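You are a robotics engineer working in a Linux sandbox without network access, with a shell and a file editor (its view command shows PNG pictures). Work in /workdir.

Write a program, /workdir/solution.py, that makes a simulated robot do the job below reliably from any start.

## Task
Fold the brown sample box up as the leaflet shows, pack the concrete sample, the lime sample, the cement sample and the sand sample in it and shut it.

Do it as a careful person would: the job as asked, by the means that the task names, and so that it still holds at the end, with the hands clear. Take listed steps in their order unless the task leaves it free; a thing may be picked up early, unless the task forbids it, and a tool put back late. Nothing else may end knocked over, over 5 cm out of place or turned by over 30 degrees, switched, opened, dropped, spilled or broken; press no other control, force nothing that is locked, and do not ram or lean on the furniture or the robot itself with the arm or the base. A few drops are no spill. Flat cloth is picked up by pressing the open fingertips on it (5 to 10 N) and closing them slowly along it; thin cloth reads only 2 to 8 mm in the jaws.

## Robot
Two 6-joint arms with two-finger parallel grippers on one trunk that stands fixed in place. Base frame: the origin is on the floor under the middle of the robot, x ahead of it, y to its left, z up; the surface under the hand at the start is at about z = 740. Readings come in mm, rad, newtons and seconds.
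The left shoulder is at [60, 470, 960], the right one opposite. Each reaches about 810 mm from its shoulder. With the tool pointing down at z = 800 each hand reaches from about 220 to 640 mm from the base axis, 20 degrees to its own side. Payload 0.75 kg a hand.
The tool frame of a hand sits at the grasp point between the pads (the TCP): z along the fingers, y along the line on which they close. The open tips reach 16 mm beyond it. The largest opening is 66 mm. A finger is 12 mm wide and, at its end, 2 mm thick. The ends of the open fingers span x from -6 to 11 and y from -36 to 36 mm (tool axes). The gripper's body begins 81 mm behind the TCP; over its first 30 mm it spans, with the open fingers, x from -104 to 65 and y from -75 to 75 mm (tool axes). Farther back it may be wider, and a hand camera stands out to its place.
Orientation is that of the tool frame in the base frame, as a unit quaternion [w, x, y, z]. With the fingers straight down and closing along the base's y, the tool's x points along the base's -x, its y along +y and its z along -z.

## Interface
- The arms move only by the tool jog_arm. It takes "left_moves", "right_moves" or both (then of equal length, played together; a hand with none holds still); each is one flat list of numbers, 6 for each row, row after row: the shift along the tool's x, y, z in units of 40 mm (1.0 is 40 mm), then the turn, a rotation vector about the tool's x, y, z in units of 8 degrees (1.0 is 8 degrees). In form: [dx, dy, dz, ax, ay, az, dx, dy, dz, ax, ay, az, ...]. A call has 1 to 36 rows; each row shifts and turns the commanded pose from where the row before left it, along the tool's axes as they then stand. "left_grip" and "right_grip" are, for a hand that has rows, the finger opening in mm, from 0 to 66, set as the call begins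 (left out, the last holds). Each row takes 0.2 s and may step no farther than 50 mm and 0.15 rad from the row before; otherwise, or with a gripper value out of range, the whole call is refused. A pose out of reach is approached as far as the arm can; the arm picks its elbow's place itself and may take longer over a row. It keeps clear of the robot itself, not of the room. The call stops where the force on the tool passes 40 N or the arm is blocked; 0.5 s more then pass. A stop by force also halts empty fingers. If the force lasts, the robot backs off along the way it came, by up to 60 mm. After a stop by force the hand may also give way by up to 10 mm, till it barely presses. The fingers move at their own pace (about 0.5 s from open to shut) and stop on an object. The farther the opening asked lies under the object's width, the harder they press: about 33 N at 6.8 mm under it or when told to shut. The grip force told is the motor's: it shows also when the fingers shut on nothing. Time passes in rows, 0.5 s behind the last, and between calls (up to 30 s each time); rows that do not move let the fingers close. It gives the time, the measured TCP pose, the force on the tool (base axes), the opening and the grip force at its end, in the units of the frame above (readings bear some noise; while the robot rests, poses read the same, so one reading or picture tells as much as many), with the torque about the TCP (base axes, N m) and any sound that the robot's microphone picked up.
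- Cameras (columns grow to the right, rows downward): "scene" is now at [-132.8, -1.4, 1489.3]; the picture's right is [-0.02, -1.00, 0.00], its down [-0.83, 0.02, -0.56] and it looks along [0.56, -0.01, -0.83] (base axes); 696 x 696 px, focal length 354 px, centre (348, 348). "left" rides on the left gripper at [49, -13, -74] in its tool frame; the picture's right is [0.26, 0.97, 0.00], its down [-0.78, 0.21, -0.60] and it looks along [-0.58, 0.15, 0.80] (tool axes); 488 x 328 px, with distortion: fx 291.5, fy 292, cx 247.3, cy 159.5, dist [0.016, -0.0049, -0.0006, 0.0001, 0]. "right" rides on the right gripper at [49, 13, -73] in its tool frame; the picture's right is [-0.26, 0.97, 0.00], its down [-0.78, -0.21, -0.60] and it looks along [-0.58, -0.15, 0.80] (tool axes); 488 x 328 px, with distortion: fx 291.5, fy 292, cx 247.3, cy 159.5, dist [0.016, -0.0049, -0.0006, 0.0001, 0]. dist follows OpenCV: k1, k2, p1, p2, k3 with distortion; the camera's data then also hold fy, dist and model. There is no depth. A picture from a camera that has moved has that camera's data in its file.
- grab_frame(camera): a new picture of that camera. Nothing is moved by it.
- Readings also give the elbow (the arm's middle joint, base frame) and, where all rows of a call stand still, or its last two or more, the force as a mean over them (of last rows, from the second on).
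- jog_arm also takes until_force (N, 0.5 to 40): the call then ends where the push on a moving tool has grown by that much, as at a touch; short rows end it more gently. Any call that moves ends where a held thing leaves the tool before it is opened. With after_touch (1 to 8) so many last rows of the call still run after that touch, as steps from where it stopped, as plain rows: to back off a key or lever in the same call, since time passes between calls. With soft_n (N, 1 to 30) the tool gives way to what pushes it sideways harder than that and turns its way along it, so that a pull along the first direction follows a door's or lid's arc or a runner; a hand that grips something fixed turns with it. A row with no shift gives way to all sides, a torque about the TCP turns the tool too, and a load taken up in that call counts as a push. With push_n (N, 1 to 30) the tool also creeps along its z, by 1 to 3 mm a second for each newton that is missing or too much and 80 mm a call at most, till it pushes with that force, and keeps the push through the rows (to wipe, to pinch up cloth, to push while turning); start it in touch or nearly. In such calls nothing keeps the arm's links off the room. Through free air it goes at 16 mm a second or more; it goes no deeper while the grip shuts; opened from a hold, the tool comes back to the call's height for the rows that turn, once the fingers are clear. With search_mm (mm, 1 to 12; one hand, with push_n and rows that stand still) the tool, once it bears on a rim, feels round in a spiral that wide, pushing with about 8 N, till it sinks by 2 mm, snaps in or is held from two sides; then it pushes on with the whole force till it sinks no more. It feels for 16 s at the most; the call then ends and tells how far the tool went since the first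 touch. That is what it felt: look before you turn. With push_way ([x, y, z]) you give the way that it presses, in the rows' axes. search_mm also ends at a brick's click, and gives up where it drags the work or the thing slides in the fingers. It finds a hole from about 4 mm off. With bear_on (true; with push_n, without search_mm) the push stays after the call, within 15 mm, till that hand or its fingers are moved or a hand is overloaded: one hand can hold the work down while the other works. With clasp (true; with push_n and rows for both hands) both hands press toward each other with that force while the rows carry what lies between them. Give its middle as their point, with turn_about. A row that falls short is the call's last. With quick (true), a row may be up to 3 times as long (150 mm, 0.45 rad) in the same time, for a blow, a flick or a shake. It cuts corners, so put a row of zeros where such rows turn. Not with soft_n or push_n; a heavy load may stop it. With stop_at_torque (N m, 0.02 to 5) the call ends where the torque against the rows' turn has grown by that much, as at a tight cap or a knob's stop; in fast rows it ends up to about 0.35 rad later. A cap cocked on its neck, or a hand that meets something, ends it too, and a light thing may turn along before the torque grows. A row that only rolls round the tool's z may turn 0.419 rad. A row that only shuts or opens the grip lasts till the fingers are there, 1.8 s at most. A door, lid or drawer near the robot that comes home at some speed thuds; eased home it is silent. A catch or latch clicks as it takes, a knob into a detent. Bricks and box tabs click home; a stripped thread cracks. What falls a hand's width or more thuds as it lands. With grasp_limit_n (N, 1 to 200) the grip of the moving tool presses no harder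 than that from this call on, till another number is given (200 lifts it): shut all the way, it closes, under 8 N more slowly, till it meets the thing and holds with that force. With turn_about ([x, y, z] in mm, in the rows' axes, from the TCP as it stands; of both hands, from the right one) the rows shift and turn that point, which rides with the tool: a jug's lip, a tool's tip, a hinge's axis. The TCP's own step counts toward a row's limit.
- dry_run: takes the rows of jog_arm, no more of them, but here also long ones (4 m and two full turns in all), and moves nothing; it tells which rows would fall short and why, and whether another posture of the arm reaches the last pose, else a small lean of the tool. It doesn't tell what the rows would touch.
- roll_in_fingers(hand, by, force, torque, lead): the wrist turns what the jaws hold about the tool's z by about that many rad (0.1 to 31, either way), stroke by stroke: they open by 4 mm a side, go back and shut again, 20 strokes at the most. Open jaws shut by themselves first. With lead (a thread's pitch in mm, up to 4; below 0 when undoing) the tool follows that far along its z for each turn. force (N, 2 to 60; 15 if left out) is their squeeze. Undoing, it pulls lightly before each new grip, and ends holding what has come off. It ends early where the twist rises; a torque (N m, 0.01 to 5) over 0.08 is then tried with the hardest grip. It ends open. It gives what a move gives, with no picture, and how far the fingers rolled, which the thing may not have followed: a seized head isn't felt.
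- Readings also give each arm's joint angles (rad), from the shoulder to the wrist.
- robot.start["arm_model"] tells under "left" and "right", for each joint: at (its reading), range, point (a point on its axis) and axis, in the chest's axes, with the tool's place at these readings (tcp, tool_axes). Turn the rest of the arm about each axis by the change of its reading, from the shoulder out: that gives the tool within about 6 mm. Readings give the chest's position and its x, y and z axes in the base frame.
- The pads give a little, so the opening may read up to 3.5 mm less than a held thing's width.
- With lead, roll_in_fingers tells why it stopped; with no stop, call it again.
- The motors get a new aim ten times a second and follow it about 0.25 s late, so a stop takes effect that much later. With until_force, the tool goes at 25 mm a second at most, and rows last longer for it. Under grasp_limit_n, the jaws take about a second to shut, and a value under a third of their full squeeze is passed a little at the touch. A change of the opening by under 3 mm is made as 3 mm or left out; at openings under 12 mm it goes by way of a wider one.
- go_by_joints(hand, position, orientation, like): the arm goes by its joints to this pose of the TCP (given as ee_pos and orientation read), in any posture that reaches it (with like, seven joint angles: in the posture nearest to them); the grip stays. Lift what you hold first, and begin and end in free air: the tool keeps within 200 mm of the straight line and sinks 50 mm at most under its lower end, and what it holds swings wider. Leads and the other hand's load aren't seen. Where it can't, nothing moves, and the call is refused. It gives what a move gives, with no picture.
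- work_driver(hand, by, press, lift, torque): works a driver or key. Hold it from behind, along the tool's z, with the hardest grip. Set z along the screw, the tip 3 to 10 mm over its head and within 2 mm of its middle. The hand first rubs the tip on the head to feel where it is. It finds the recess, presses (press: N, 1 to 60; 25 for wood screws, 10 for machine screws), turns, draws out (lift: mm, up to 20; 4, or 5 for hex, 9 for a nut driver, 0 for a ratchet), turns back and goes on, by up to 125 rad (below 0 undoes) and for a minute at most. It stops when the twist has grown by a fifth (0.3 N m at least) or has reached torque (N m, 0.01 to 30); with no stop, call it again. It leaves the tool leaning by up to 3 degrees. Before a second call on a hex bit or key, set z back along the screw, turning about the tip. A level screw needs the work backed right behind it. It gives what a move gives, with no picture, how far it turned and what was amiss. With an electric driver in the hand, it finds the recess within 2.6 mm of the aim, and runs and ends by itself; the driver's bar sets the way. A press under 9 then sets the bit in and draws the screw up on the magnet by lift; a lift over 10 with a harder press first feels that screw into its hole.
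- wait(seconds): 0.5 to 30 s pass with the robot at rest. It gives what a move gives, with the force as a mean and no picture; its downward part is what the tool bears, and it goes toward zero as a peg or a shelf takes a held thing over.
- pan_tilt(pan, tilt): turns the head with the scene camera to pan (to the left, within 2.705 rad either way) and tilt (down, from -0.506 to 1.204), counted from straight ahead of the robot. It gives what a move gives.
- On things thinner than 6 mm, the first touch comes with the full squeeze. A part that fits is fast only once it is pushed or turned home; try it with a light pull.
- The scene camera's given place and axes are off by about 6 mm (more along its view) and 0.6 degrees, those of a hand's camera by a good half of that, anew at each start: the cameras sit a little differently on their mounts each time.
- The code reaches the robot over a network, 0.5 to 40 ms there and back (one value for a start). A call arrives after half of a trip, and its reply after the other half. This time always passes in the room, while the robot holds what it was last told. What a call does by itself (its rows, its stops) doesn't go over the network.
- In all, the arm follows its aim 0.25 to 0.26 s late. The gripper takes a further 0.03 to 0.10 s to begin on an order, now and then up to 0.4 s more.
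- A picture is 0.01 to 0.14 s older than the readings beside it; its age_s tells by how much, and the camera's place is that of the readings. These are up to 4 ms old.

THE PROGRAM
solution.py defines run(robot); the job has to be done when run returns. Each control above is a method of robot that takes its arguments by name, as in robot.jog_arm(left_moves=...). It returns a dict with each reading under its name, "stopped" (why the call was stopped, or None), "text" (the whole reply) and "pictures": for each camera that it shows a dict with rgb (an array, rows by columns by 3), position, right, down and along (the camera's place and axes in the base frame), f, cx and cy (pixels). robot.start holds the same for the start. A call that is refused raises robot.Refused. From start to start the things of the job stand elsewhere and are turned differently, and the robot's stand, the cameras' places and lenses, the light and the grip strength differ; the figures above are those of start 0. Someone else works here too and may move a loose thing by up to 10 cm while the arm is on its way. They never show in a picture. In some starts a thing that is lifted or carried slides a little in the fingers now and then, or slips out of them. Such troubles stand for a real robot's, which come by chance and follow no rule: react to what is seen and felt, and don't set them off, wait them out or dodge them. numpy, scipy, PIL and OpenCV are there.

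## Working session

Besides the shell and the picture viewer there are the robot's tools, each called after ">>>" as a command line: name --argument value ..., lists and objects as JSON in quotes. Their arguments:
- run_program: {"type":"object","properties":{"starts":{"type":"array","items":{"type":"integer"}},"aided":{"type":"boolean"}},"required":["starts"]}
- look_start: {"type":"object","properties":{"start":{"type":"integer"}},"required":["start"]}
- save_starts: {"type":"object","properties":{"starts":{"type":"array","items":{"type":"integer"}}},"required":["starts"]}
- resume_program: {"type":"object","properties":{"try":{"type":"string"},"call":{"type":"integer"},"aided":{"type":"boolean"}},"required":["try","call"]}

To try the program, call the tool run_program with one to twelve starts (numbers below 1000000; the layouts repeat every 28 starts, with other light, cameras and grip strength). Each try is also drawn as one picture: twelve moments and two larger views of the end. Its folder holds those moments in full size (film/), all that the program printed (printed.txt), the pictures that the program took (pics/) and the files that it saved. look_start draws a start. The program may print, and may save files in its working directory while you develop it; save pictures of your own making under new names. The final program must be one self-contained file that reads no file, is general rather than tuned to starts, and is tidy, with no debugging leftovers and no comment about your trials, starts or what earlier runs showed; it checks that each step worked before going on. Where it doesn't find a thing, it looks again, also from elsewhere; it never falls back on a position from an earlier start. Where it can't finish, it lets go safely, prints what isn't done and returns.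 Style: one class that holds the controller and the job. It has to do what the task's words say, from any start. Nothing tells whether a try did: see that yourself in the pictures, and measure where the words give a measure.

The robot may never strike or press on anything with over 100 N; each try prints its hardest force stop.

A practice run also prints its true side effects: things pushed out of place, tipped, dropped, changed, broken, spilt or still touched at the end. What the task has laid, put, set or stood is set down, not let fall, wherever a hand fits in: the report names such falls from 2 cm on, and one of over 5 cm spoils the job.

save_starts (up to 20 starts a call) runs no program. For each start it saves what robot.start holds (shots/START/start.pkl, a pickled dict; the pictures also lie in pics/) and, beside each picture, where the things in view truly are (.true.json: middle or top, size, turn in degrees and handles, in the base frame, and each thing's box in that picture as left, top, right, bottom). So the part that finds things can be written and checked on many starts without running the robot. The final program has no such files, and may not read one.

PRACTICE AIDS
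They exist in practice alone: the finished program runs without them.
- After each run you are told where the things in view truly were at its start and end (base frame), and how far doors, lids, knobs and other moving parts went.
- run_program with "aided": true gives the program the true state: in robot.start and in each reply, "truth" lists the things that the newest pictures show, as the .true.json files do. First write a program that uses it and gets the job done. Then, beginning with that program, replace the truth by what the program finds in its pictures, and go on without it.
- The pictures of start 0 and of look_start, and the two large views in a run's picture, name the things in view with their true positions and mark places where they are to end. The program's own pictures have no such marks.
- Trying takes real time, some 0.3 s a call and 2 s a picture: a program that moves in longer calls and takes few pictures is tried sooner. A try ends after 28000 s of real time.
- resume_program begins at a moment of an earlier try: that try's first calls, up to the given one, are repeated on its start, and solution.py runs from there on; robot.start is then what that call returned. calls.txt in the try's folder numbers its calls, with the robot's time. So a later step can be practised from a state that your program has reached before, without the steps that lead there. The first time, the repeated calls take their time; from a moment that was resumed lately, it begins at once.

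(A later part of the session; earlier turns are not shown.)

```bash
cd /workdir && ls && wc -l src/*.py && cat src/a_head.py src/b_ctrl.py
```

```text
allmock.sh
dev.py
fit0.py
job.py
job_lid.py
last.sh
lg.sh
lib0.py
lib1.py
lib2.py
mk.py
mock.py
mont.py
pics
runs
shots
solution.py
src
start0
tmp
  235 src/a_head.py
  264 src/b_ctrl.py
  144 src/c_sight.py
  159 src/d_find.py
  191 src/e_tools.py
  159 src/f_carry.py
  190 src/g_fold.py
   70 src/h_shut.py
   36 src/x_run.py
 1448 total
"""Fold the brown sample box as its leaflet shows, pack the four samples in it and shut it.

Lengths are in mm and forces in N; angles of the job are in degrees, those of the joints in rad.
The box frame has its origin on the table under the middle of the box's floor: v points to the
lid, u along the front wall and z up.
"""
import re
from functools import partial

import cv2
import numpy as np
from scipy import ndimage
from scipy.optimize import least_squares
from scipy.spatial.transform import Rotation

U, V, UP = np.eye(3)
ZERO = np.zeros(3)
TABLE = 740.0

# The arms: geometry, and how the soft joints answer to a load.
HANDS = ('left', 'right')
SIDE = {'left': 1, 'right': -1}
SHOULDER = {'left': np.array([60., 470., 960.]), 'right': np.array([60., -470., 960.])}
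UPPER_ARM, FOREARM, WRIST_TO_TCP = np.array([59.55, 0., 300.]), 300.0, 199.8
JOINT_LOW = np.array([-3.054, -1.815, 0.035, -3.054, -1.833, -3.054])
JOINT_HIGH = np.array([3.054, 1.222, 3.107, 3.054, 2.199, 3.054])
JOINT_STIFFNESS = np.array([43, 265, 227, 10.4, 37, 10.4])
JOINT_LAG = np.array([1.5, 11.5, 8, 4, 5, 4]) * 1e-3
JOINT_SAG = np.array([0, -2, 0, 0, -1.5, 0]) * 1e-3
REACH = 585.0
PLATFORM_EDGE, PLATFORM_TOP = 175.0, 833.0
TIP = np.array([2.5, 0., 16.])
OPEN = 66.0

# How far the readings may be off: six joint zeros, the arm's foot, a camera's place and turn.
ARM_SPREAD = np.array([.015, .008, .008, .045, .025, .045, 4, 4, 2])
CAMERA_SPREAD = {'left': np.array([2.5, 2.5, 3, .007, .007, .007]),
                 'right': np.array([2.5, 2.5, 3, .007, .007, .007]),
                 'scene': np.array([6, 6, 10, .011, .011, .011])}

CARD = 2.9


def blank_panels():
    """The blank's panels: name -> (parent, point on the hinge, way out from it, convex outlines)."""
    def band(near, far, half_near, half_far):
        return [(-half_near, near), (half_near, near), (half_far, far), (-half_far, far)]

    tabs = [[(s * 35, -162.7), (s * 70, -162.7), (s * 69, -165), (s * 36, -165)] for s in (1, -1)]
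    panels = {
        'floor': (None, (0, 0), (0, 1), [band(-71.6, 71.7, 92, 92)]),
        'front wall': ('floor', (0, -71.6), (0, -1), [band(-71.6, -114.5, 92.5, 92.5)]),
        'wall top': ('front wall', (0, -114.5), (0, -1), [band(-114.5, -121.2, 89.5, 89.5)]),
        'inner wall': ('wall top', (0, -121.2), (0, -1), [band(-121.2, -162.7, 89.5, 87), *tabs]),
        'back wall': ('floor', (0, 71.7), (0, 1), [band(71.7, 114.8, 92.3, 92.3)]),
        'lid': ('back wall', (0, 114.8), (0, 1), [band(114.8, 247.8, 87.5, 87.5)]),
        'flap': ('lid', (0, 247.8), (0, 1), [band(247.8, 282, 82.5, 71.7)])}
    for s in (1, -1):
        for name, parent, hinge, way, outline in (
                ('side', 'floor', (91.5, 0), (1, 0),
                 [(91.5, -68.2), (135.5, -68.2), (135.5, 68.2), (91.5, 68.2)]),
                ('back ear', ('side', s), (0, 68.2), (0, 1),
                 [(95.3, 68.2), (134, 68.2), (134, 100), (124, 117.3), (95.3, 117.3)]),
                ('front ear', ('side', s), (0, -68.2), (0, -1),
                 [(95.3, -68.2), (134.5, -68.2), (134.5, -104), (123, -124), (95.3, -124)]),
                ('wing', 'lid', (87, 0), (1, 0),
                 [(87, 239), (123.5, 227.3), (123.5, 157.7), (113, 139), (98, 124), (87, 120.7)])):
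            mirror = np.array([s, 1])
            panels[name, s] = (parent, hinge * mirror, way * mirror, [outline * mirror])
    return panels


def slab_faces(outline):
    """Outward normals and offsets of the faces of a piece of card with this convex outline."""
    corners = np.array(outline, float)
    edges = np.roll(corners, -1, 0) - corners
    normals = np.c_[edges[:, 1], -edges[:, 0]] / np.hypot(*edges.T)[:, None]
    normals *= np.sign(((corners - corners.mean(0)) * normals).sum(1))[:, None]
    return (np.vstack([np.c_[normals, np.zeros(len(corners))], UP, -UP]),
            np.r_[(corners * normals).sum(1), CARD, 0])


def rim_points(outlines):
    """Points along the upper and lower edges of a panel, and the way of the edge at each."""
    rows = []
    for outline in outlines:
        corners = np.array(outline, float)
        for a, b in zip(corners, np.roll(corners, -1, 0)):
            length = np.linalg.norm(b - a)
            for t in np.linspace(3, length - 3, int(length // 5)) if length > 9 else []:
                rows += [[*(a + (b - a) * t / length), z, *(b - a) / length, 0] for z in (0, CARD)]
    return np.array(rows)


PANELS = blank_panels()
PANEL_NAMES = list(PANELS)
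SLABS = [(i, *slab_faces(o)) for i, panel in enumerate(PANELS.values()) for o in panel[3]]
RIM = np.vstack([rim_points(panel[3]) for panel in PANELS.values()])
RIM_PANEL = np.concatenate([[i] * len(rim_points(p[3])) for i, p in enumerate(PANELS.values())])


def unit(vector):
    return np.asarray(vector, float) / np.linalg.norm(vector)


def spin(vector):
    """The rotation matrix of a rotation vector."""
    return cv2.Rodrigues(np.array(vector, float))[0]


def turn(axis, degrees):
    return spin(unit(axis) * np.radians(degrees))


def turn_between(start, end):
    """The rotation vector, in the start's axes, that leads from one orientation to another."""
    return Rotation.from_matrix(start.T @ end).as_rotvec()


def cos_sin(degrees):
    return np.array([np.cos(np.radians(degrees)), np.sin(np.radians(degrees))])


def wrap(degrees):
    return (degrees + 180) % 360 - 180


def leaning(towards, lean, outwards=None, tilt=0):
    """Tool axes that point down with the camera on the side of `towards`; the hand's top leans
    that way by `lean` and then towards `outwards`, along which the fingers close, by `tilt`."""
    axes = turn(np.cross(UP, towards), lean) @ np.column_stack([towards, np.cross(towards, UP), -UP])
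    return turn(np.cross(UP, outwards), tilt) @ axes if tilt else axes


def arm_links(hand, q):
    """The TCP's place and axes at these joint angles, and each joint's point and axis."""
    shoulder = SHOULDER[hand]
    waist = spin(UP * q[0])
    elbow = shoulder + waist @ spin(V * q[1]) @ UPPER_ARM
    forearm = waist @ spin(V * (q[1] + q[2]))
    wrist = elbow + forearm[:, 2] * FOREARM
    rolled = forearm @ spin(UP * q[3])
    axes = rolled @ spin(V * q[4]) @ spin(UP * q[5])
    points = np.array([shoulder, shoulder, elbow, wrist, wrist, wrist])
    joint_axes = np.array([UP, waist[:, 1], waist[:, 1], forearm[:, 2], rolled[:, 1], axes[:, 2]])
    return wrist + axes[:, 2] * WRIST_TO_TCP, axes, points, joint_axes


def arm_joints(hand, tcp, axes):
    """The joint angles for a pose of the TCP, or None if it is out of reach."""
    wrist = tcp - WRIST_TO_TCP * axes[:, 2] - SHOULDER[hand]
    upper, crank = np.linalg.norm(UPPER_ARM), np.arctan2(UPPER_ARM[0], UPPER_ARM[2])
    cosine = (wrist @ wrist - upper ** 2 - FOREARM ** 2) / (2 * upper * FOREARM)
    if abs(cosine) > 1:
        return None
    bend = np.arccos(cosine)
    waist = np.arctan2(wrist[1], wrist[0])
    pitch = (np.arctan2(np.hypot(*wrist[:2]), wrist[2]) - crank
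             - np.arctan2(FOREARM * np.sin(bend), upper + FOREARM * cosine))
    m = (spin(UP * waist) @ spin(V * (pitch + bend + crank))).T @ axes
    return np.array([waist, pitch, bend + crank, np.arctan2(m[1, 2], m[0, 2]),
                     np.arccos(np.clip(m[2, 2], -1, 1)), np.arctan2(m[2, 1], -m[2, 0])])


def panel_frames(pose, folds):
    """For a box at pose (x, y, yaw) with these fold angles: each panel's turn and shift, which
    lead from the flat blank's coordinates to the base frame."""
    frames = {None: (turn(UP, pose[2]), np.array([pose[0], pose[1], TABLE]))}
    for name, (parent, hinge, way, _) in PANELS.items():
        axes, origin = frames[parent]
        if folds.get(name):
            fold, point = turn([way[1], -way[0], 0], folds[name]), np.array([*hinge, CARD / 2])
            axes, origin = axes @ fold, origin + axes @ (point - fold @ point)
        frames[name] = axes, origin
    return tuple(np.array([frames[name][k] for name in PANELS]) for k in (0, 1))


def on_panels(frames, panels, points):
    """Where points of the flat blank, each on its panel, lie in the base frame."""
    return np.einsum('nij,nj->ni', frames[0][panels], points) + frames[1][panels]


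def project(view, points):
    """The pixels at which a view shows these points; far outside for those behind it."""
    seen = (points - view['eye']) @ view['axes']
    return seen[..., :2] / np.maximum(seen[..., 2:], 1) * view['focal'] + view['centre']


def rays(view, pixels):
    flat = (pixels - view['centre']) / view['focal']
    return np.concatenate([flat, np.ones_like(flat[..., :1])], -1) @ view['axes'].T


def on_level(view, pixels, height):
    """The points at this height over the table that a view shows at these pixels."""
    ways = rays(view, np.asarray(pixels, float))
    return view['eye'] + ways * (TABLE + height - view['eye'][2]) / np.minimum(ways[..., 2:], -1e-6)


def shows_card(view, frames, pixels):
    """Whether the box, folded as the frames say, covers each of these pixels."""
    ways, covered = rays(view, pixels), np.zeros(len(pixels), bool)
    for panel, normals, offsets in SLABS:
        normals = normals @ frames[0][panel].T
        room = offsets - normals @ (view['eye'] - frames[1][panel])
        rate = normals @ ways.T + 1e-12
        depth = room[:, None] / rate
        covered |= np.where(rate < 0, depth, 0).max(0) < np.where(rate > 0, depth, np.inf).min(0)
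    return covered


def sample(image, pixels):
    """An image's values at these pixels; NaN outside of it."""
    grid = np.clip(pixels, -9, 9999).astype(np.float32).reshape(-1, pixels.shape[-2], 2)
    values = cv2.remap(image, grid, None, cv2.INTER_LINEAR, borderMode=cv2.BORDER_CONSTANT,
                       borderValue=(np.nan,) * 3)
    return values.reshape(pixels.shape[:-1] + image.shape[2:])


def table_grid(xs, ys, height=0):
    x, y = np.meshgrid(xs, ys, indexing='ij')
    return np.stack([x, y, np.full(x.shape, TABLE + height)], -1)


LEAFLET_SLOPE = 0.5

JAR_RADIUS, JAR_HEIGHT = 23.5, 32.0
BLOCK = np.array([70., 40., 28.])
CONCRETE = 'concrete sample'
# The jars are told apart by their lids: how much of each lid's colour a pixel has.
LID_COLOURS = {
    'lime sample': lambda red, green, blue: np.log(red / green) / .65 - .25,
    'cement sample': lambda red, green, blue: np.log(green / np.maximum(red, blue)) / .35,
    'sand sample': lambda red, green, blue: np.log(np.minimum(green, red) / blue) / .5 - .45}
SAMPLES = (CONCRETE, *LID_COLOURS)
def corner_cloud(low, high):
    """Points over the surface of a block."""
    ticks = [np.linspace(a, b, int(np.ceil((b - a) / 12)) + 1) for a, b in zip(low, high)]
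    grid = np.stack(np.meshgrid(*ticks, indexing='ij'), -1).reshape(-1, 3)
    return grid[((grid == low) | (grid == high)).any(1)]


# The gripper's rail, wrist, camera and spare mount, in tool axes.
HAND_BODY = {hand: np.vstack([corner_cloud(*block) for block in (
    ((-22, -75, -111), (28, 75, -81)), ((-25, -32, -200), (25, 32, -111)),
    ((28, -13 * s - 18, -111), (66, -13 * s + 18, -68)), ((-108, -23, -140), (-25, 23, -92)))])
    for hand, s in SIDE.items()}


def finger_cloud(width):
    """Points on the tapering fingers at this opening, in tool axes."""
    back = np.arange(0, 98, 8.)
    swell = np.minimum(back, 73) * .34
    return np.vstack([np.c_[2.5 + x * (5.5 + swell), y * (width / 2 + (2 + swell) * outer), 16 - back]
                      for x in (-1, 0, 1) for y in (-1, 1) for outer in (0, 1)])


class BoxPacker:
    """The controller of the two arms, the sight, and the job."""

    def __init__(self, robot):
        self.robot = robot
        self.reading = robot.start
        self.clicks = 0
        self.in_step = True
        self.arm_error = {hand: np.zeros(9) for hand in HANDS}
        self.camera_error = {camera: np.zeros(6) for camera in CAMERA_SPREAD}
        self.table_colour = {}
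        self.mount = {}
        self.commanded, self.aimed, self.joints, self.lag, self.trim = {}, {}, {}, {}, {}
        for hand in HANDS:
            tcp, axes = self.read_pose(hand)
            picture = robot.start['pictures'][hand]
            self.mount[hand] = (axes.T @ (picture['position'] - tcp), axes.T @ self.axes_of(picture))
            self.take_command(hand, tcp, axes)
        self.box = np.zeros(3)
        self.folds = {}
        self.front_hand, self.lid_hand = HANDS
        self.holding_down = self.in_hand = None
        self.samples = {}
        self.leaflet = None
        self.table_edge = 0.0

    # ---------------------------------------------------------------- the arms

    def read_pose(self, hand):
        w, x, y, z = self.reading[hand + '_orientation']
        return np.array(self.reading[hand + '_ee_pos'], float), Rotation.from_quat([x, y, z, w]).as_matrix()

    def read_joints(self, hand):
        angles, s = self.reading[hand + '_joint angles'], -SIDE[hand]
        return np.array([s * angles[0], angles[1], angles[3], s * angles[4], angles[5], s * angles[6]])

    def true_pose(self, hand, q=None, error=None):
        """Where the TCP truly is at these readings of the joints."""
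        error = self.arm_error[hand] if error is None else error
        tcp, axes = arm_links(hand, (self.read_joints(hand) if q is None else q) + error[:6])[:2]
        return tcp + error[6:], axes

    def take_command(self, hand, tcp, axes):
        """Note the pose that the robot now holds as its command for this hand."""
        self.commanded[hand] = tcp, axes
        self.joints[hand] = self.read_joints(hand)
        self.aimed[hand] = (*self.true_pose(hand), ZERO, ZERO)
        self.lag[hand], self.trim[hand] = np.zeros(6), np.zeros(6)

    def joints_for(self, hand, aim):
        """The readings at which the hand meets an aim: (point, tool axes, that point in the tool
        frame, force to exert there). None if the arm cannot get there."""
        point, axes, offset, _ = aim
        q = arm_joints(hand, point - axes @ offset - self.arm_error[hand][6:], axes)
        if q is None:
            return None
        q = q - self.arm_error[hand][:6]
        return q if (q > JOINT_LOW).all() and (q < JOINT_HIGH).all() else None

    def stretch(self, hand, aim):
        """How far the wrist is from the shoulder at an aim."""
        point, axes, offset, _ = aim
        wrist = point - axes @ (offset + UP * WRIST_TO_TCP)
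        return np.linalg.norm(wrist - self.arm_error[hand][6:] - SHOULDER[hand])

    def command_for(self, hand, aim):
        """The pose to command so that the soft joints come to rest at the aim, with its force."""
        q = self.joints_for(hand, aim)
        if q is None:
            raise RuntimeError(f'the {hand} hand cannot reach {aim[0].round()}')
        q = q + self.trim[hand]
        self.lag[hand] = np.clip(self.lag[hand] + 4 * (q - self.joints[hand]), -JOINT_LAG, JOINT_LAG)
        self.joints[hand] = q
        tcp, axes, points, joint_axes = arm_links(hand, q)
        torque = np.cross(joint_axes, tcp + axes @ aim[2] - points) @ aim[3] / 1000
        q = q + torque / JOINT_STIFFNESS + self.lag[hand] + JOINT_SAG
        return arm_links(hand, np.clip(q, JOINT_LOW + .005, JOINT_HIGH - .005))[:2]

    def note(self, reply):
        self.reading = {**self.reading, **reply}
        self.clicks += sum(line.count('click') for line in reply['text'].split('\n') if 'heard' in line)

    def move(self, paths, grip=None, step=30, rows=1, force_step=3, **options):
        """Lead each hand through its aims, all in step, by at most `step` mm a row."""
        paths = {hand: path if isinstance(path, list) else [path] for hand, path in paths.items()}
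        goals = []
        for leg in range(max(map(len, paths.values()))):
            count, legs = rows, {}
            for hand, path in paths.items():
                point, axes, offset, force = aim = path[min(leg, len(path) - 1)]
                point0, axes0, offset0, force0 = self.aimed[hand]
                point0, twist = point0 + axes0 @ (offset - offset0), turn_between(axes0, axes)
                legs[hand] = point0, point - point0, axes0, twist, offset, force0, force - force0
                self.aimed[hand] = aim
                count = max(count, np.linalg.norm(point - point0) / step, np.linalg.norm(twist) / .14,
                            np.linalg.norm(force - force0) / force_step)
            for t in np.linspace(0, 1, int(np.ceil(count - 1e-6)) + 1)[1:]:
                goals.append({
                    hand: self.command_for(hand, (point + shift * t, axes @ spin(twist * t), offset, force + rise * t))
                    for hand, (point, shift, axes, twist, offset, force, rise) in legs.items()})
        options.update({hand + '_grip': float(width) for hand, width in (grip or {}).items()})
        self.jog(goals, options)

    def rows_to(self, goals):
        """The rows of one call that lead through the first of these goals (a pose for each hand),
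        and the number of the row at which each is reached."""
        rows, ends = {hand: [] for hand in goals[0]}, [0]
        for goal in goals:
            legs = {hand: (tcp - self.commanded[hand][0], turn_between(self.commanded[hand][1], axes))
                    for hand, (tcp, axes) in goal.items()}
            count = 1 + int(max(max(np.linalg.norm(shift) / 49, np.linalg.norm(twist) / .148)
                                for shift, twist in legs.values()))
            if ends[-1] + count > 36:
                break
            for hand, (shift, twist) in legs.items():
                for i in range(count):
                    axes = self.commanded[hand][1] @ spin(twist * i / count)
                    rows[hand] += (np.r_[axes.T @ shift / 40, np.degrees(twist) / 8] / count).tolist()
            ends.append(ends[-1] + count)
            self.commanded.update(goal)
        return {hand + '_moves': moves for hand, moves in rows.items()}, ends[1:]

    def jog(self, goals, options):
        """Command these goals, one a row. Card that springs from the fingers is no reason to give up."""
        repeats = 3
        while goals:
            moves, ends = self.rows_to(goals)
            self.note(self.robot.jog_arm(**moves, **options))
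            if stop := self.reading['stopped']:
                self.in_step, repeats = False, repeats - 1
                if self.in_hand or 'left the tool' not in stop or not repeats:
                    for hand in HANDS:
                        self.take_command(hand, *self.read_pose(hand))
                    raise RuntimeError(stop)
                goals = [{**self.commanded, **goal} for goal in goals]
                self.commanded = {hand: self.read_pose(hand) for hand in HANDS}
                ends = [end for end in ends if end < int(re.search(r'\d+', stop).group())]
            goals = goals[len(ends):]

    def make_up(self, hand):
        """From now on, add to the hand's commands most of what its readings differ from the aim."""
        miss = self.joints_for(hand, self.aimed[hand]) - self.read_joints(hand)
        self.trim[hand] = self.trim[hand] + .8 * miss * (abs(miss) > .0012)

    def settle(self, *hands):
        """In free air: bring the hands exactly to their aims."""
        for _ in range(2):
            for hand in hands:
                self.make_up(hand)
            self.move({hand: self.aimed[hand] for hand in hands})

    def lead(self, hand, aims, step=6):
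        """Lead a hand through aims against a springy load, making up for its miss at each."""
        for aim in aims:
            self.make_up(hand)
            self.move({hand: aim}, step=step)

    def wait(self, seconds):
        self.note(self.robot.wait(seconds=seconds))

    @staticmethod
    def above(aim, height=110):
        """An aim lifted to this height if it is lower, and without its force."""
        point, axes, offset, _ = aim
        return np.array([*point[:2], max(point[2], TABLE + height)]), axes, offset, ZERO

    def way_between(self, hand, start, end):
        """Aims along which the joints turn evenly from one aim to another, with no dip between."""
        ends = [self.joints_for(hand, aim) for aim in (start, end)]
        if ends[0] is None or ends[1] is None:
            raise RuntimeError(f'the {hand} hand cannot reach {end[0].round()}')
        way, low, change = [], (start[0] + start[1] @ (end[2] - start[2]))[2], abs(ends[1] - ends[0])
        count = max(change.max() / .12, np.linalg.norm(turn_between(start[1], end[1])) / .11, change[:3].max() / .07)
        for t in np.linspace(0, 1, int(count) + 2)[1:]:
            tcp, axes = self.true_pose(hand, ends[0] + (ends[1] - ends[0]) * t)
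            way.append(self.above((tcp + axes @ end[2], axes, end[2], ZERO), low + (end[0][2] - low) * t - TABLE))
        return way

    def travel(self, aims, grip=None, height=110, step=45):
        """Lift the hands to this height and take them over their aims."""
        paths = {}
        for hand, aim in aims.items():
            self.trim[hand] = np.zeros(6)
            start = self.above(self.aimed[hand], height)
            way = [start] + self.way_between(hand, start, self.above(aim, height))
            heights = ndimage.maximum_filter1d([self.clear_height(hand, aim) for aim in way], 3)
            paths[hand] = list(map(self.above, way, heights))
        self.move(paths, grip, step)

    def clear_height(self, hand, aim):
        """The height to which an aim has to be lifted for the hand and its load to be over the box."""
        cloud = np.vstack([self.hand_cloud(hand, aim), aim[0] + LOAD * (self.in_hand == hand)])
        top = on_panels(panel_frames(self.box, self.folds), RIM_PANEL, RIM[:, :3])[:, 2].max()
        rises = np.arange(0, top + 12 - cloud[:, 2].min(), 6)[::-1]
        return aim[0][2] - TABLE + next((rise + 6 for rise in rises if self.card_gap(cloud + rise * UP) < 10), 0)

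    def park(self, *hands):
        """Take the hands to their own sides, out of the scene camera's way."""
        rests = {hand: (np.array([310., SIDE[hand] * 500, 975.]), leaning(-U, 0), TIP, ZERO) for hand in hands}
        rests = {hand: aim for hand, aim in rests.items() if np.linalg.norm(aim[0] - self.aimed[hand][0]) > 40}
        if rests:
            self.travel(rests)
        if len(hands) == 2 and not self.in_step:
            self.get_in_step()

    def get_in_step(self):
        """A stop leaves the robot's command unknown by some millimetres: set it outright."""
        for hand in HANDS:
            tcp, axes = self.read_pose(hand)
            self.note(self.robot.go_by_joints(
                hand=hand, position=tcp.tolist(), like=self.reading[hand + '_joint angles'],
                orientation=np.roll(Rotation.from_matrix(axes).as_quat(), 1).tolist()))
            self.commanded[hand] = tcp, axes
        self.in_step = True

    @staticmethod
    def hand_cloud(hand, aim, width=OPEN):
        """Points over the hand's body and its fingers at an aim."""
        point, axes, offset, _ = aim
        return point + (np.vstack([HAND_BODY[hand], finger_cloud(width)]) - offset) @ axes.T

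    def clearance(self, hand, aim, width=OPEN):
        """The room that the hand has at an aim from the table, the platform and the leaflet."""
        cloud = self.hand_cloud(hand, aim, width)
        platform = np.hypot(np.maximum(cloud[:, 0] - PLATFORM_EDGE, 0),
                            np.maximum(cloud[:, 2] - PLATFORM_TOP, 0))
        table = cloud[:len(HAND_BODY[hand]), 2].min() - TABLE + 15
        return min(table, platform.min(), self.leaflet_gap(cloud).min())

    def card_gap(self, points):
        """How far these points keep from the box's card."""
        turns, shifts = panel_frames(self.box, self.folds)
        return min(((points - shifts[i]) @ (turns[i] @ normals.T) - offsets).max(1).min() for i, normals, offsets in SLABS)

    def leaflet_gap(self, points):
        """How far points are in front of the leaflet or beside it."""
        middle, along, half = self.leaflet
        away = points - middle
        ahead = away @ np.cross(UP, along) + LEAFLET_SLOPE * away[:, 2]
        beside = np.maximum(abs(away @ along) - half, 0)
        return np.hypot(np.maximum(ahead, 0), beside)
```

```bash
cd /workdir && cat dev.py job.py mk.py lg.sh
```

```text
# ======================================================== dev harness
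import pickle, traceback, time
np.set_printoptions(precision=1, suppress=True, linewidth=220)
LOG = []
def log(*a):
    LOG.append(' '.join(str(x) for x in a)); open('log.txt', 'w').write('\n'.join(LOG) + '\n')
def short(n): return n.replace('brown sample box', '').strip()
ABBR = {'left side': 'S-', 'right side': 'S+', 'left back ear': 'BE-', 'right back ear': 'BE+', 'left front ear': 'FE-', 'right front ear': 'FE+',
        'front wall': 'fw', 'wall top': 'wt', 'inner wall': 'iw', 'back wall': 'bw', 'lid': 'lid', 'left lid wing': 'W-', 'right lid wing': 'W+', 'lid flap': 'fl'}
class Dev(BoxPacker):
    split = ()
    def __init__(s, robot):
        s.calls = 0; s.stage = 0; s.T = {}; s.seen = {}; s.shown = {}; s.quiet = False; s.tag = ''
        class Cnt:
            def __getattr__(_, k):
                f = getattr(robot, k)
                if not callable(f): return f
                def g(**kw): s.calls += 1; return f(**kw)
                return g
        if 'STATE' in globals():
            s.robot = Cnt(); s.reading = {}; s.in_step = True; s.__dict__.update(pickle.loads(STATE)); s.pics = []
            if 'clock' not in s.reading: s.reading = {'text': '', 'stopped': None}; s.wait(.5)
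        else: super().__init__(Cnt()); s.note(robot.start)
        s.states = {}; s.pics = []
    def note(s, r):
        super().note(r); s.seen = {short(t['name']): t for t in r.get('truth', [])}; s.T.update(s.seen)
    def state(s):
        o = ''
        if '' in s.T:
            t = s.T['']; b = (*t['centre'][:2], t['yaw'], t['tilt'])
            if s.shown.get('b') is None or np.abs(np.array(b) - s.shown['b']).max() > .6: o += f"box({b[0]:.0f},{b[1]:.0f},{b[2]:.1f},t{b[3]:.0f}) "; s.shown['b'] = np.array(b)
        for n, t in s.seen.items():
            if 'now' in t and abs(t['now'] - s.shown.get(n, 0)) > .9: o += f"{ABBR[n]}={t['now']:.0f} "; s.shown[n] = t['now']
        return o + ' '.join(l for l in s.reading['text'].split('\n') if 'heard' in l) + (s.reading['stopped'] or '')
    def show(s, hands):
        o = f"[{s.reading['clock']:.0f}] {s.tag} "; B = s.box_axes(); I = lambda v: '(' + ','.join(f'{x:.0f}' for x in np.round(v) + 0) + ')'
        for h in hands:
            p, R = s.true_pose(h); a = s.aimed[h]; at = p + R @ a[2]
            o += f"{h[0]}{I(B.T @ (at - s.at(0, 0, 0)))}e{I(B.T @ (at - a[0]))}"
            if s.reading[h + '_width'] < 64: o += f"w{s.reading[h + '_width']:.0f}"
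            if a[3].any(): o += f"F{I(B.T @ s.reading[h + '_contact_force'])}"
            o += ' '
        log(o + s.state()); s.tag = ''
    def move(s, paths, *a, **k):
        import sys
        s.tag = s.tag or f'{sys._getframe(1).f_code.co_name}'
        n = max(len(p) if isinstance(p, list) else 1 for p in paths.values())
        if s.tag in s.split and n > 1:
            t = s.tag
            for i in range(n): s.tag = t; s.move({h: p[min(i, len(p) - 1)] if isinstance(p, list) else p for h, p in paths.items()}, *a, **k)
            return
        try: super().move(paths, *a, **k)
        finally:
            if not s.quiet and (s.tag not in ('travel', 'settle', 'come_down') or s.reading['stopped']): s.show(paths)
            elif not s.quiet and (t := s.state()): log(s.tag, t)
            s.tag = ''
    def wait(s, t):
        super().wait(t)
        if not s.quiet and t > 1: log(f'wait{t}', s.state())
    def view_of(s, c, p):
        v = super().view_of(c, p); s.pics.append((c, p, {k: x for k, x in s.reading.items() if k not in ('pictures', 'text')}, s.calls, s.box.copy(), dict(s.folds), dict(s.T))); return v
    def track(s, views, free=(), **k):
        r = super().track(views, free, **k)
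        if not s.quiet: log('track', [v['camera'] for v in views], f'{r:.2f}', s.box, ' '.join(f'{n}={s.folds[n]:.0f}' for n in free), s.state())
        return r
    def recover(s):
        log('RECOVER', traceback.format_exc().strip().split('\n')[-1]); super().recover()
    def go(s, steps):
        try:
            for i, f in enumerate(steps + [None]):
                if i < s.stage: continue
                s.stage = i
                s.states[i] = (s.calls, pickle.dumps({**{k: v for k, v in s.__dict__.items() if k not in ('robot', 'reading', 'states', 'pics', 'split')}, 'reading': {k: v for k, v in s.reading.items() if k not in ('pictures', 'truth', 'arm_model')}}))
                log(f'=== stage {i} after call {s.calls}')
                if f: s.attempt(f) if getattr(s, 'retry', 0) else f()
        except Exception: log(traceback.format_exc(limit=-3)[-500:])
        finally: pickle.dump(s.states, open('states.pkl', 'wb')); pickle.dump(s.pics, open('pics.pkl', 'wb'))
def run(robot):
    s=Dev(robot); s.split=('roll_front',)
    def cal():
        s.quiet=True; s.calibrate(); s.quiet=False; log('shares',min(s.shares),s.box,s.state(),s.table_edge,s.leaflet)
    n=lambda:s.near_side()
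    s.go([cal,s.bring_box,lambda:s.fold_side(n()),lambda:s.fold_side(-n()),lambda:s.fold_ears(s.front_hand),lambda:s.fold_ears(s.lid_hand),
          s.fold_front,lambda:(setattr(s,"split",()),s.fold_wing(n())),lambda:s.fold_wing(-n()),s.fold_flap,s.raise_back_wall,s.pack,lambda:(setattr(s,"split",("shut",)),s.shut())])
import sys,pickle,glob
src=''.join(open(f).read() for f in sorted(glob.glob('src/[a-y]_*.py')))+open('dev.py').read()
if len(sys.argv)>2:
    S=pickle.load(open(f'runs/{sys.argv[1]}/states.pkl','rb')); c,b=S[int(sys.argv[2])]; src+=f'STATE={b!r}\n'; print('resume at call',c)
open('solution.py','w').write(src+open('job.py').read()); compile(open('solution.py').read(),'s','exec')
#!/bin/bash
# lg.sh [n] [start]: last n lines of the newest log (of that start)
cd /workdir; cat ${D:-$(ls -d runs/*_start${2:-*} | tail -1)}/log.txt | sed 's/  */ /g' | tail -n ${1:-100}
```

```bash
cd /workdir && cat src/c_sight.py src/d_find.py
```

```text
    # ---------------------------------------------------------------- sight

    @staticmethod
    def axes_of(picture):
        axes = np.column_stack([picture['right'], picture['down'], picture['along']])
        return Rotation.from_matrix(axes).as_matrix()

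    def look(self, camera):
        reply = self.robot.grab_frame(camera=camera)
        self.note(reply)
        return self.view_of(camera, reply['pictures'][camera])

    def view_of(self, camera, picture):
        """A picture made ready for measuring: undistorted, its colours set against the table's."""
        focal = np.array([picture['f'], picture.get('fy', picture['f'])])
        centre = np.array([picture['cx'], picture['cy']])
        rgb = np.asarray(picture['rgb'], np.float32)
        if 'dist' in picture:
            matrix = np.array([[focal[0], 0, centre[0]], [0, focal[1], centre[1]], [0, 0, 1]])
            rgb = cv2.undistort(rgb, matrix, np.array(picture['dist'], float))
        view = {'camera': camera, 'focal': focal, 'centre': centre,
                'q': self.read_joints(camera) if camera in HANDS else None,
                'told': (np.array(picture['position'], float), self.axes_of(picture))}
        view = self.placed(view)
        if camera not in self.table_colour:
            grid = table_grid(np.arange(330, 530, 6), np.arange(-480, 480, 6))
            colours = sample(cv2.blur(rgb, (3, 3)), project(view, grid)).reshape(-1, 3)
            colours = colours[colours[:, 1] > .72 * np.nanpercentile(colours[:, 1], 80)]
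            hue = colours[:, 0] / colours[:, 2]
            self.table_colour[camera] = np.median(colours[hue < np.percentile(hue, 5) * 1.15], 0)
        view['rgb'] = rgb = cv2.GaussianBlur(rgb, (0, 0), .7) / self.table_colour[camera]
        red, green, blue = cv2.split(cv2.blur(rgb, (3, 3)) + .01)
        other = ((green < .66) & (red < 1.2 * blue)) | (red > 1.45 * green) | (green > 1.6 * blue)
        other = cv2.dilate(other.astype(np.uint8), np.ones((3, 3) if camera == 'scene' else (7, 7)))
        view['card'] = np.where(other, np.nan, (rgb[..., 0] - rgb[..., 2]) / .35).astype(np.float32)
        return view

    def placed(self, view, arm_error=None, camera_error=None):
        """The view with its camera where it truly is."""
        camera = view['camera']
        error = self.camera_error[camera] if camera_error is None else camera_error
        eye, axes = view['told']
        if camera in HANDS:
            read_tcp, read_axes = arm_links(camera, view['q'])[:2]
            tcp, true_axes = self.true_pose(camera, view['q'], arm_error)
            change = true_axes @ read_axes.T
            eye, axes = tcp + change @ (eye - read_tcp), change @ axes
        return {**view, 'eye': eye + axes @ error[:3], 'axes': axes @ spin(error[3:])}

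    @staticmethod
    def match_outline(view, frames, radius):
        """Pair points of the box's silhouette with the card's edge, sought `radius` pixels to either
        side. Gives the points' places in RIM, the edge's pixels, its normals, and how many were sought."""
        points = on_panels(frames, RIM_PANEL, RIM[:, :3])
        pixels = project(view, points)
        index = np.flatnonzero(np.isfinite(sample(view['card'], pixels)))
        if len(index) == 0:
            return index, np.zeros((0, 2)), np.zeros((0, 2)), 0
        ahead = on_panels(frames, RIM_PANEL[index], RIM[index, :3] + RIM[index, 3:])
        pixels = pixels[index]
        normals = (project(view, ahead) - pixels) @ np.array([[0, 1], [-1, 0]])
        normals /= np.linalg.norm(normals, axis=1)[:, None] + 1e-9
        broad = np.maximum(2.5, 4 * view['focal'][0] / np.linalg.norm(points[index] - view['eye'], axis=1))
        sides = [shows_card(view, frames, pixels + normals * np.reshape(reach, (-1, 1)))
                 for reach in (-broad, -.05, .05, broad)]
        edge = (sides[0] == sides[1]) & (sides[1] != sides[2]) & (sides[2] == sides[3])
        if not edge.any():
            return index[:0], np.zeros((0, 2)), np.zeros((0, 2)), 0
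        index, pixels = index[edge], pixels[edge]
        normals = normals[edge] * np.where(sides[1][edge], 1, -1)[:, None]
        steps = np.arange(-radius - 2.5, radius + 2.6, .5)
        profile = sample(view['card'], pixels[:, None] + normals[:, None] * steps[:, None])
        drop = profile[:, :-10] + profile[:, 2:-8] - profile[:, 8:-2] - profile[:, 10:]
        steps, sought = steps[5:-5], np.isfinite(drop[:, drop.shape[1] // 2]).sum()
        best = np.nan_to_num(drop * (1 - .3 * abs(steps) / radius)).argmax(1)
        window = np.clip(best[:, None] + np.arange(11), 0, profile.shape[1] - 1)
        cut = np.take_along_axis(profile, window, 1)
        inside, outside = cut[:, :2].mean(1), cut[:, -2:].mean(1)
        found = (inside - outside > .35) & (outside < .5) & np.isfinite(cut).all(1)
        share = (cut[found] - outside[found, None]) / (inside - outside)[found, None]
        shift = steps[best[found]] + .5 * (np.clip(share, 0, 1)[:, 1:-1].sum(1) - 4.5)
        return index[found], pixels[found] + normals[found] * shift[:, None], normals[found], sought

    def fit(self, model, start, mean, spread, radii):
        """Fit the numbers x so that the box's silhouette lies on the card's edges. model(x) gives
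        pairs of a view and panel frames. Returns x, its spread, and each view's share of edges met."""
        def misses(x):
            return [((project(view, on_panels(frames, RIM_PANEL[index], RIM[index, :3])) - pixels)
                     * normals).sum(1) for (view, frames), (index, pixels, normals, _) in zip(model(x), matches)]

        def residuals(scaled):
            miss = np.concatenate(misses(mean + scaled * spread))
            soft = max(.7, radius / 6)
            return np.r_[np.sign(miss) * np.sqrt(np.log1p((miss / soft) ** 2)) * .5, scaled]

        x = np.array(start, float)
        for radius in radii:
            matches = [self.match_outline(view, frames, radius * (.4 if view['camera'] == 'scene' else 1) + 1)
                       for view, frames in model(x)]
            result = least_squares(residuals, (x - mean) / spread, max_nfev=6, ftol=1e-3)
            x = mean + result.x * spread
        doubt = spread * np.sqrt(np.diag(np.linalg.inv(result.jac.T @ result.jac)))
        return x, doubt, [(abs(miss) < 1.5).sum() / max(match[3], 30) for miss, match in zip(misses(x), matches)]

    def track(self, views, free=(), shift=4., radii=(12, 6, 3)):
        """Update the box's pose, and the angles of the folds named in `free`, from these views.
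        Returns the share of the silhouette that the best of the views confirms."""
        def model(x):
            frames = panel_frames(x[:3], {**self.folds, **dict(zip(free, x[3:]))})
            return [(view, frames) for view in views]

        start = np.r_[self.box, [self.folds.get(name, 0) for name in free]]
        x, _, shares = self.fit(model, start, start, np.r_[shift, shift, shift / 2, [10] * len(free)], radii)
        self.box = x[:3]
        self.folds.update(zip(free, x[3:]))
        return max(shares)

    def find_blank(self, view):
        """Seek the flat blank all over the table. Returns how well it was found."""
        cell = 4.
        xs, ys = np.arange(40, 880, cell), np.arange(-660, 660, cell)
        card = np.nan_to_num(np.clip(sample(view['card'], project(view, table_grid(xs, ys))), 0, 1) - .5)
        ticks = np.arange(-64, 65) * cell
        flat = np.zeros((len(ticks),) * 2, np.float32)
        for panel in PANELS.values():
            for outline in panel[3]:
                corners = (np.array(outline) - [0, 60])[:, ::-1] / cell + 64
                cv2.fillConvexPoly(flat, np.round(corners * 16).astype(np.int32), 1, shift=4)
        pattern = 2 * flat - cv2.dilate(flat, np.ones((15, 15)))
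        found = []
        for yaw in range(0, 360, 4):
            turned = cv2.warpAffine(pattern, cv2.getRotationMatrix2D((64, 64), yaw, 1), flat.shape)
            _, score, _, (j, i) = cv2.minMaxLoc(cv2.matchTemplate(card, turned, cv2.TM_CCORR))
            found.append((score, *(np.array([xs[i + 64], ys[j + 64]]) - 60 * cos_sin(yaw + 90)), yaw))
        first = max(found)
        second = max(f for f in found if abs(wrap(f[3] - first[3])) > 90)
        self.folds, tried = {}, []
        for _, x, y, yaw in (first, second):
            self.box = np.array([x, y, wrap(yaw)], float)
            tried.append((self.track([view], shift=15, radii=(15, 8, 4, 3)), tuple(self.box)))
        share, box = max(tried)
        self.box = np.array(box)
        return share

    def find_surroundings(self, view):
        """The table's near edge, and the line on which the leaflet stands."""
        xs, ys = np.arange(170, 950, 3.), np.arange(-560, 560, 4.)
        colours = np.nan_to_num(sample(view['rgb'], project(view, table_grid(xs, ys))))
        light = colours.min(2)
        rise = np.median(light[3:] - light[:-3], 1)
        self.table_edge = xs[np.flatnonzero((abs(rise) > .05) & (xs[3:] < 380)).max(initial=0)]
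        white = (light > 1.15) & (xs > 450)[:, None]
        labels, count = ndimage.label(white)
        sheet = labels == 1 + np.argmax(np.bincount(labels.ravel(), minlength=2)[1:])
        columns = np.flatnonzero(sheet.any(0))
        if len(columns) < 50:
            raise RuntimeError('the leaflet is not in view')
        foot = np.c_[xs[sheet.argmax(0)[columns]], ys[columns]]
        lines = [(a, unit(b - a)) for a in foot[::4] for b in foot[::4] if b[1] > a[1] + 120]
        foot = max((foot[abs((foot - a) @ [way[1], -way[0]]) < 7] for a, way in lines), key=len)
        slope, offset = np.polyfit(foot[:, 1], foot[:, 0], 1)
        ends = np.array([[slope * y + offset, y, TABLE] for y in foot[[0, -1], 1]])
        self.leaflet = ends.mean(0), unit(ends[1] - ends[0]), np.linalg.norm(ends[1] - ends[0]) / 2 + 10

    def find_sample(self, view, name, near=None, span=130):
        """Seek a sample all over the table, or near a place. Gives (x, y, yaw), or None."""
        cell, margin = 3. if near is None else 1.5, 66
        xs, ys = ((np.arange(150, 820, cell), np.arange(-680, 680, cell)) if near is None else
                  [c + np.arange(-span - margin, span + margin, cell) for c in near[:2]])
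        grid = table_grid(xs, ys, BLOCK[2] if name == CONCRETE else JAR_HEIGHT - 5)
        red, green, blue = cv2.split(sample(view['rgb'], project(view, grid)) + .01)
        half = int(margin / cell)
        x, y = np.mgrid[-half:half + 1, -half:half + 1] * cell
        if name == CONCRETE:
            plain = (green > .55) & (red < 1.3 * blue) & (red > .85 * blue) & (green < 1.25 * blue)
            light = np.uint8(np.clip(np.where(plain, green, np.median(np.r_[green[plain], 1])) * 128, 0, 255))
            light = cv2.morphologyEx(np.where(plain, light / cv2.medianBlur(light, int(130 / cell) | 1), .9),
                                     cv2.MORPH_CLOSE, np.ones((int(9 / cell) | 1,) * 2))
            feature = 5 * (np.clip(light, 1, 1.2) if view['camera'] == 'scene' else np.clip(light, .8, 1.3))
            sight = grid[len(xs) // 2, len(ys) // 2] - view['eye']
            foot = sight[:2] * BLOCK[2] / (sight[2] - BLOCK[2])
            patterns = {yaw: self.block_patterns(x, y, yaw, foot) for yaw in range(0, 180, 12 if near is None else 4)}
        else:
            feature = np.nan_to_num(np.clip(LID_COLOURS[name](red, green, blue), 0, 1))
            rim = np.hypot(x, y) - JAR_RADIUS
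            inside, outside = (rim < 0) & (rim > -14), (rim >= 0) & (rim < 9)
            patterns = {0: [inside / inside.sum() - outside / outside.sum()]}
        free = self.leaflet_gap(table_grid(xs, ys).reshape(-1, 3)).reshape(feature.shape) > 25
        free &= (xs > self.table_edge)[:, None]
        found = []
        for yaw, parts in patterns.items():
            scores = np.array([cv2.matchTemplate(np.float32(feature), np.float32(part), cv2.TM_CCORR) for part in parts])
            _, score, _, (j, i) = cv2.minMaxLoc((scores.min(0) + scores.mean(0)) / 2 * free[half:-half, half:-half])
            found.append((score, xs[i + half], ys[j + half], yaw))
        self.score = max(found)[0]
        return np.array(max(found)[1:]) if max(found)[0] > (.5 if name == CONCRETE and view['camera'] == 'scene' else .33) else None

    @staticmethod
    def block_patterns(x, y, yaw, foot):
        """For each edge of the block's light top, weights that set it against the table beyond
        the side faces, which reach as far as `foot` in the picture."""
        ways = np.array([cos_sin(yaw + 90 * k) for k in range(4)])
        beyond = np.array([(np.stack([x, y], -1) - foot * t) @ ways.T - BLOCK[[0, 1, 0, 1]] / 2
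                           for t in np.linspace(0, 1, 5)])
        top, outline, edge = beyond[0].max(2), beyond.max(3).min(0), beyond[0].argmax(2)
        bands = [((top < 0) & (top > -9) & (edge == k), (outline >= 0) & (outline < 7) & (edge == k)) for k in range(4)]
        return [inside / inside.sum() - outside / max(outside.sum(), 1) for inside, outside in bands]

    def viewing_aim(self, hand, target, bearing, elevation, distance, roll=0):
        """The aim at which the hand's camera looks at a target from this bearing and elevation."""
        back = np.r_[cos_sin(bearing) * cos_sin(elevation)[0], cos_sin(elevation)[1]]
        right = unit(np.cross(UP, back))
        camera = turn(back, roll) @ np.column_stack([right, np.cross(-back, right), -back]) @ turn(U, -9)
        axes = camera @ self.mount[hand][1].T
        return target + back * distance + axes @ (TIP - self.mount[hand][0]), axes, TIP, ZERO

    def bearing(self, hand, point):
        """The direction, in degrees, from a point to the hand's shoulder."""
        return np.degrees(np.arctan2(*(SHOULDER[hand] - point)[1::-1]))

    def survey_aims(self, hand, count=8):
        """Aims from which the hand sees the blank, as unlike each other as can be."""
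        aims = []
        for v, bearing, elevation, distance, roll in np.ndindex(2, 5, 4, 3, 3):
            target = self.at(0, 150 * v - 20, 0)
            aim = self.viewing_aim(hand, target, self.bearing(hand, target) + 25 * (bearing - 2),
                                   28 + 14 * elevation, 230 + 55 * distance, 35 * (roll - 1))
            q = self.joints_for(hand, aim)
            if (q is not None and q[4] > .4 and abs(q[3]) < 1.2 and abs(q[5]) < 2.4
                    and 85 < aim[0][2] - TABLE < 200 and self.stretch(hand, aim) < REACH
                    and self.clearance(hand, aim) > 60):
                aims.append((q, aim))
        if len(aims) < count:
            raise RuntimeError(f'the {hand} hand has no view of the blank')
        joints, chosen = np.array([q for q, _ in aims]), [0]
        while len(chosen) < count:
            chosen.append(np.linalg.norm(joints[:, None] - joints[chosen], axis=2).min(1).argmax())
        route, q = [], self.joints[hand]
        while chosen:
            nearest = min(chosen, key=lambda i: abs(joints[i] - q).max())
            chosen.remove(nearest)
            route.append(aims[nearest][1])
            q = joints[nearest]
        return route

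    def calibrate(self):
        """Find how far the readings of the arms and cameras are off, from views of the flat blank."""
        self.park(*HANDS)
        self.note(self.robot.pan_tilt(pan=0., tilt=.95))
        scenes, views = [], []
        for hand in HANDS:
            for _ in range(3):
                scene = self.see_blank()
                before, seen = self.box.copy(), []
                self.find_surroundings(scene)
                for aim in self.survey_aims(hand):
                    self.travel({hand: aim}, {hand: OPEN}, height=80)
                    self.wait(.5)
                    seen.append(self.look(hand))
                self.park(hand)
                self.see_blank()
                if np.linalg.norm(self.box - before) < 2:
                    break
            scenes.append(before)
            views.append([scene] + seen)
        self.adjust(scenes, views)
        self.find_surroundings(self.look('scene'))
        self.front_hand, self.lid_hand = HANDS[::self.near_side()]

    def adjust(self, boxes, views):
        """Fit the errors of both arms and all cameras, and the blank's pose, to both hands' views."""
        def model(x):
            arms, cameras = dict(zip(HANDS, x[6:24].reshape(2, 9))), dict(zip(CAMERA_SPREAD, x[24:].reshape(3, 6)))
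            frames = [panel_frames(pose, {}) for pose in x[:6].reshape(2, 3)]
            return [(self.placed(view, arms.get(view['camera']), cameras[view['camera']]), frame)
                    for frame, series in zip(frames, views) for view in series]

        spread = np.r_[[30, 30, 5] * 2, ARM_SPREAD, ARM_SPREAD, np.ravel(list(CAMERA_SPREAD.values()))]
        mean = np.r_[np.ravel(boxes), np.zeros(36)]
        x, self.doubt, shares = self.fit(model, mean, mean, spread, (60, 45, 30, 20, 12, 6, 3, 3))
        self.shares = shares
        if min(np.median(part) for part in np.array_split(shares, 2)) < .6:
            raise RuntimeError('the views of the blank do not agree')
        self.box = x[3:6]
        self.arm_error = dict(zip(HANDS, x[6:24].reshape(2, 9)))
        self.camera_error = dict(zip(CAMERA_SPREAD, x[24:].reshape(3, 6)))
        for hand in HANDS:
            self.aimed[hand] = (*self.true_pose(hand), ZERO, ZERO)

    def see_blank(self):
        for _ in range(3):
            view = self.look('scene')
            if self.find_blank(view) > .45:
                return view
        raise RuntimeError('the flat box is not in view')

    def box_axes(self):
        return turn(UP, self.box[2])

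    def at(self, u, v, z):
        """A point of the box frame in the base frame."""
        return np.array([self.box[0], self.box[1], TABLE]) + self.box_axes() @ [u, v, z]
```

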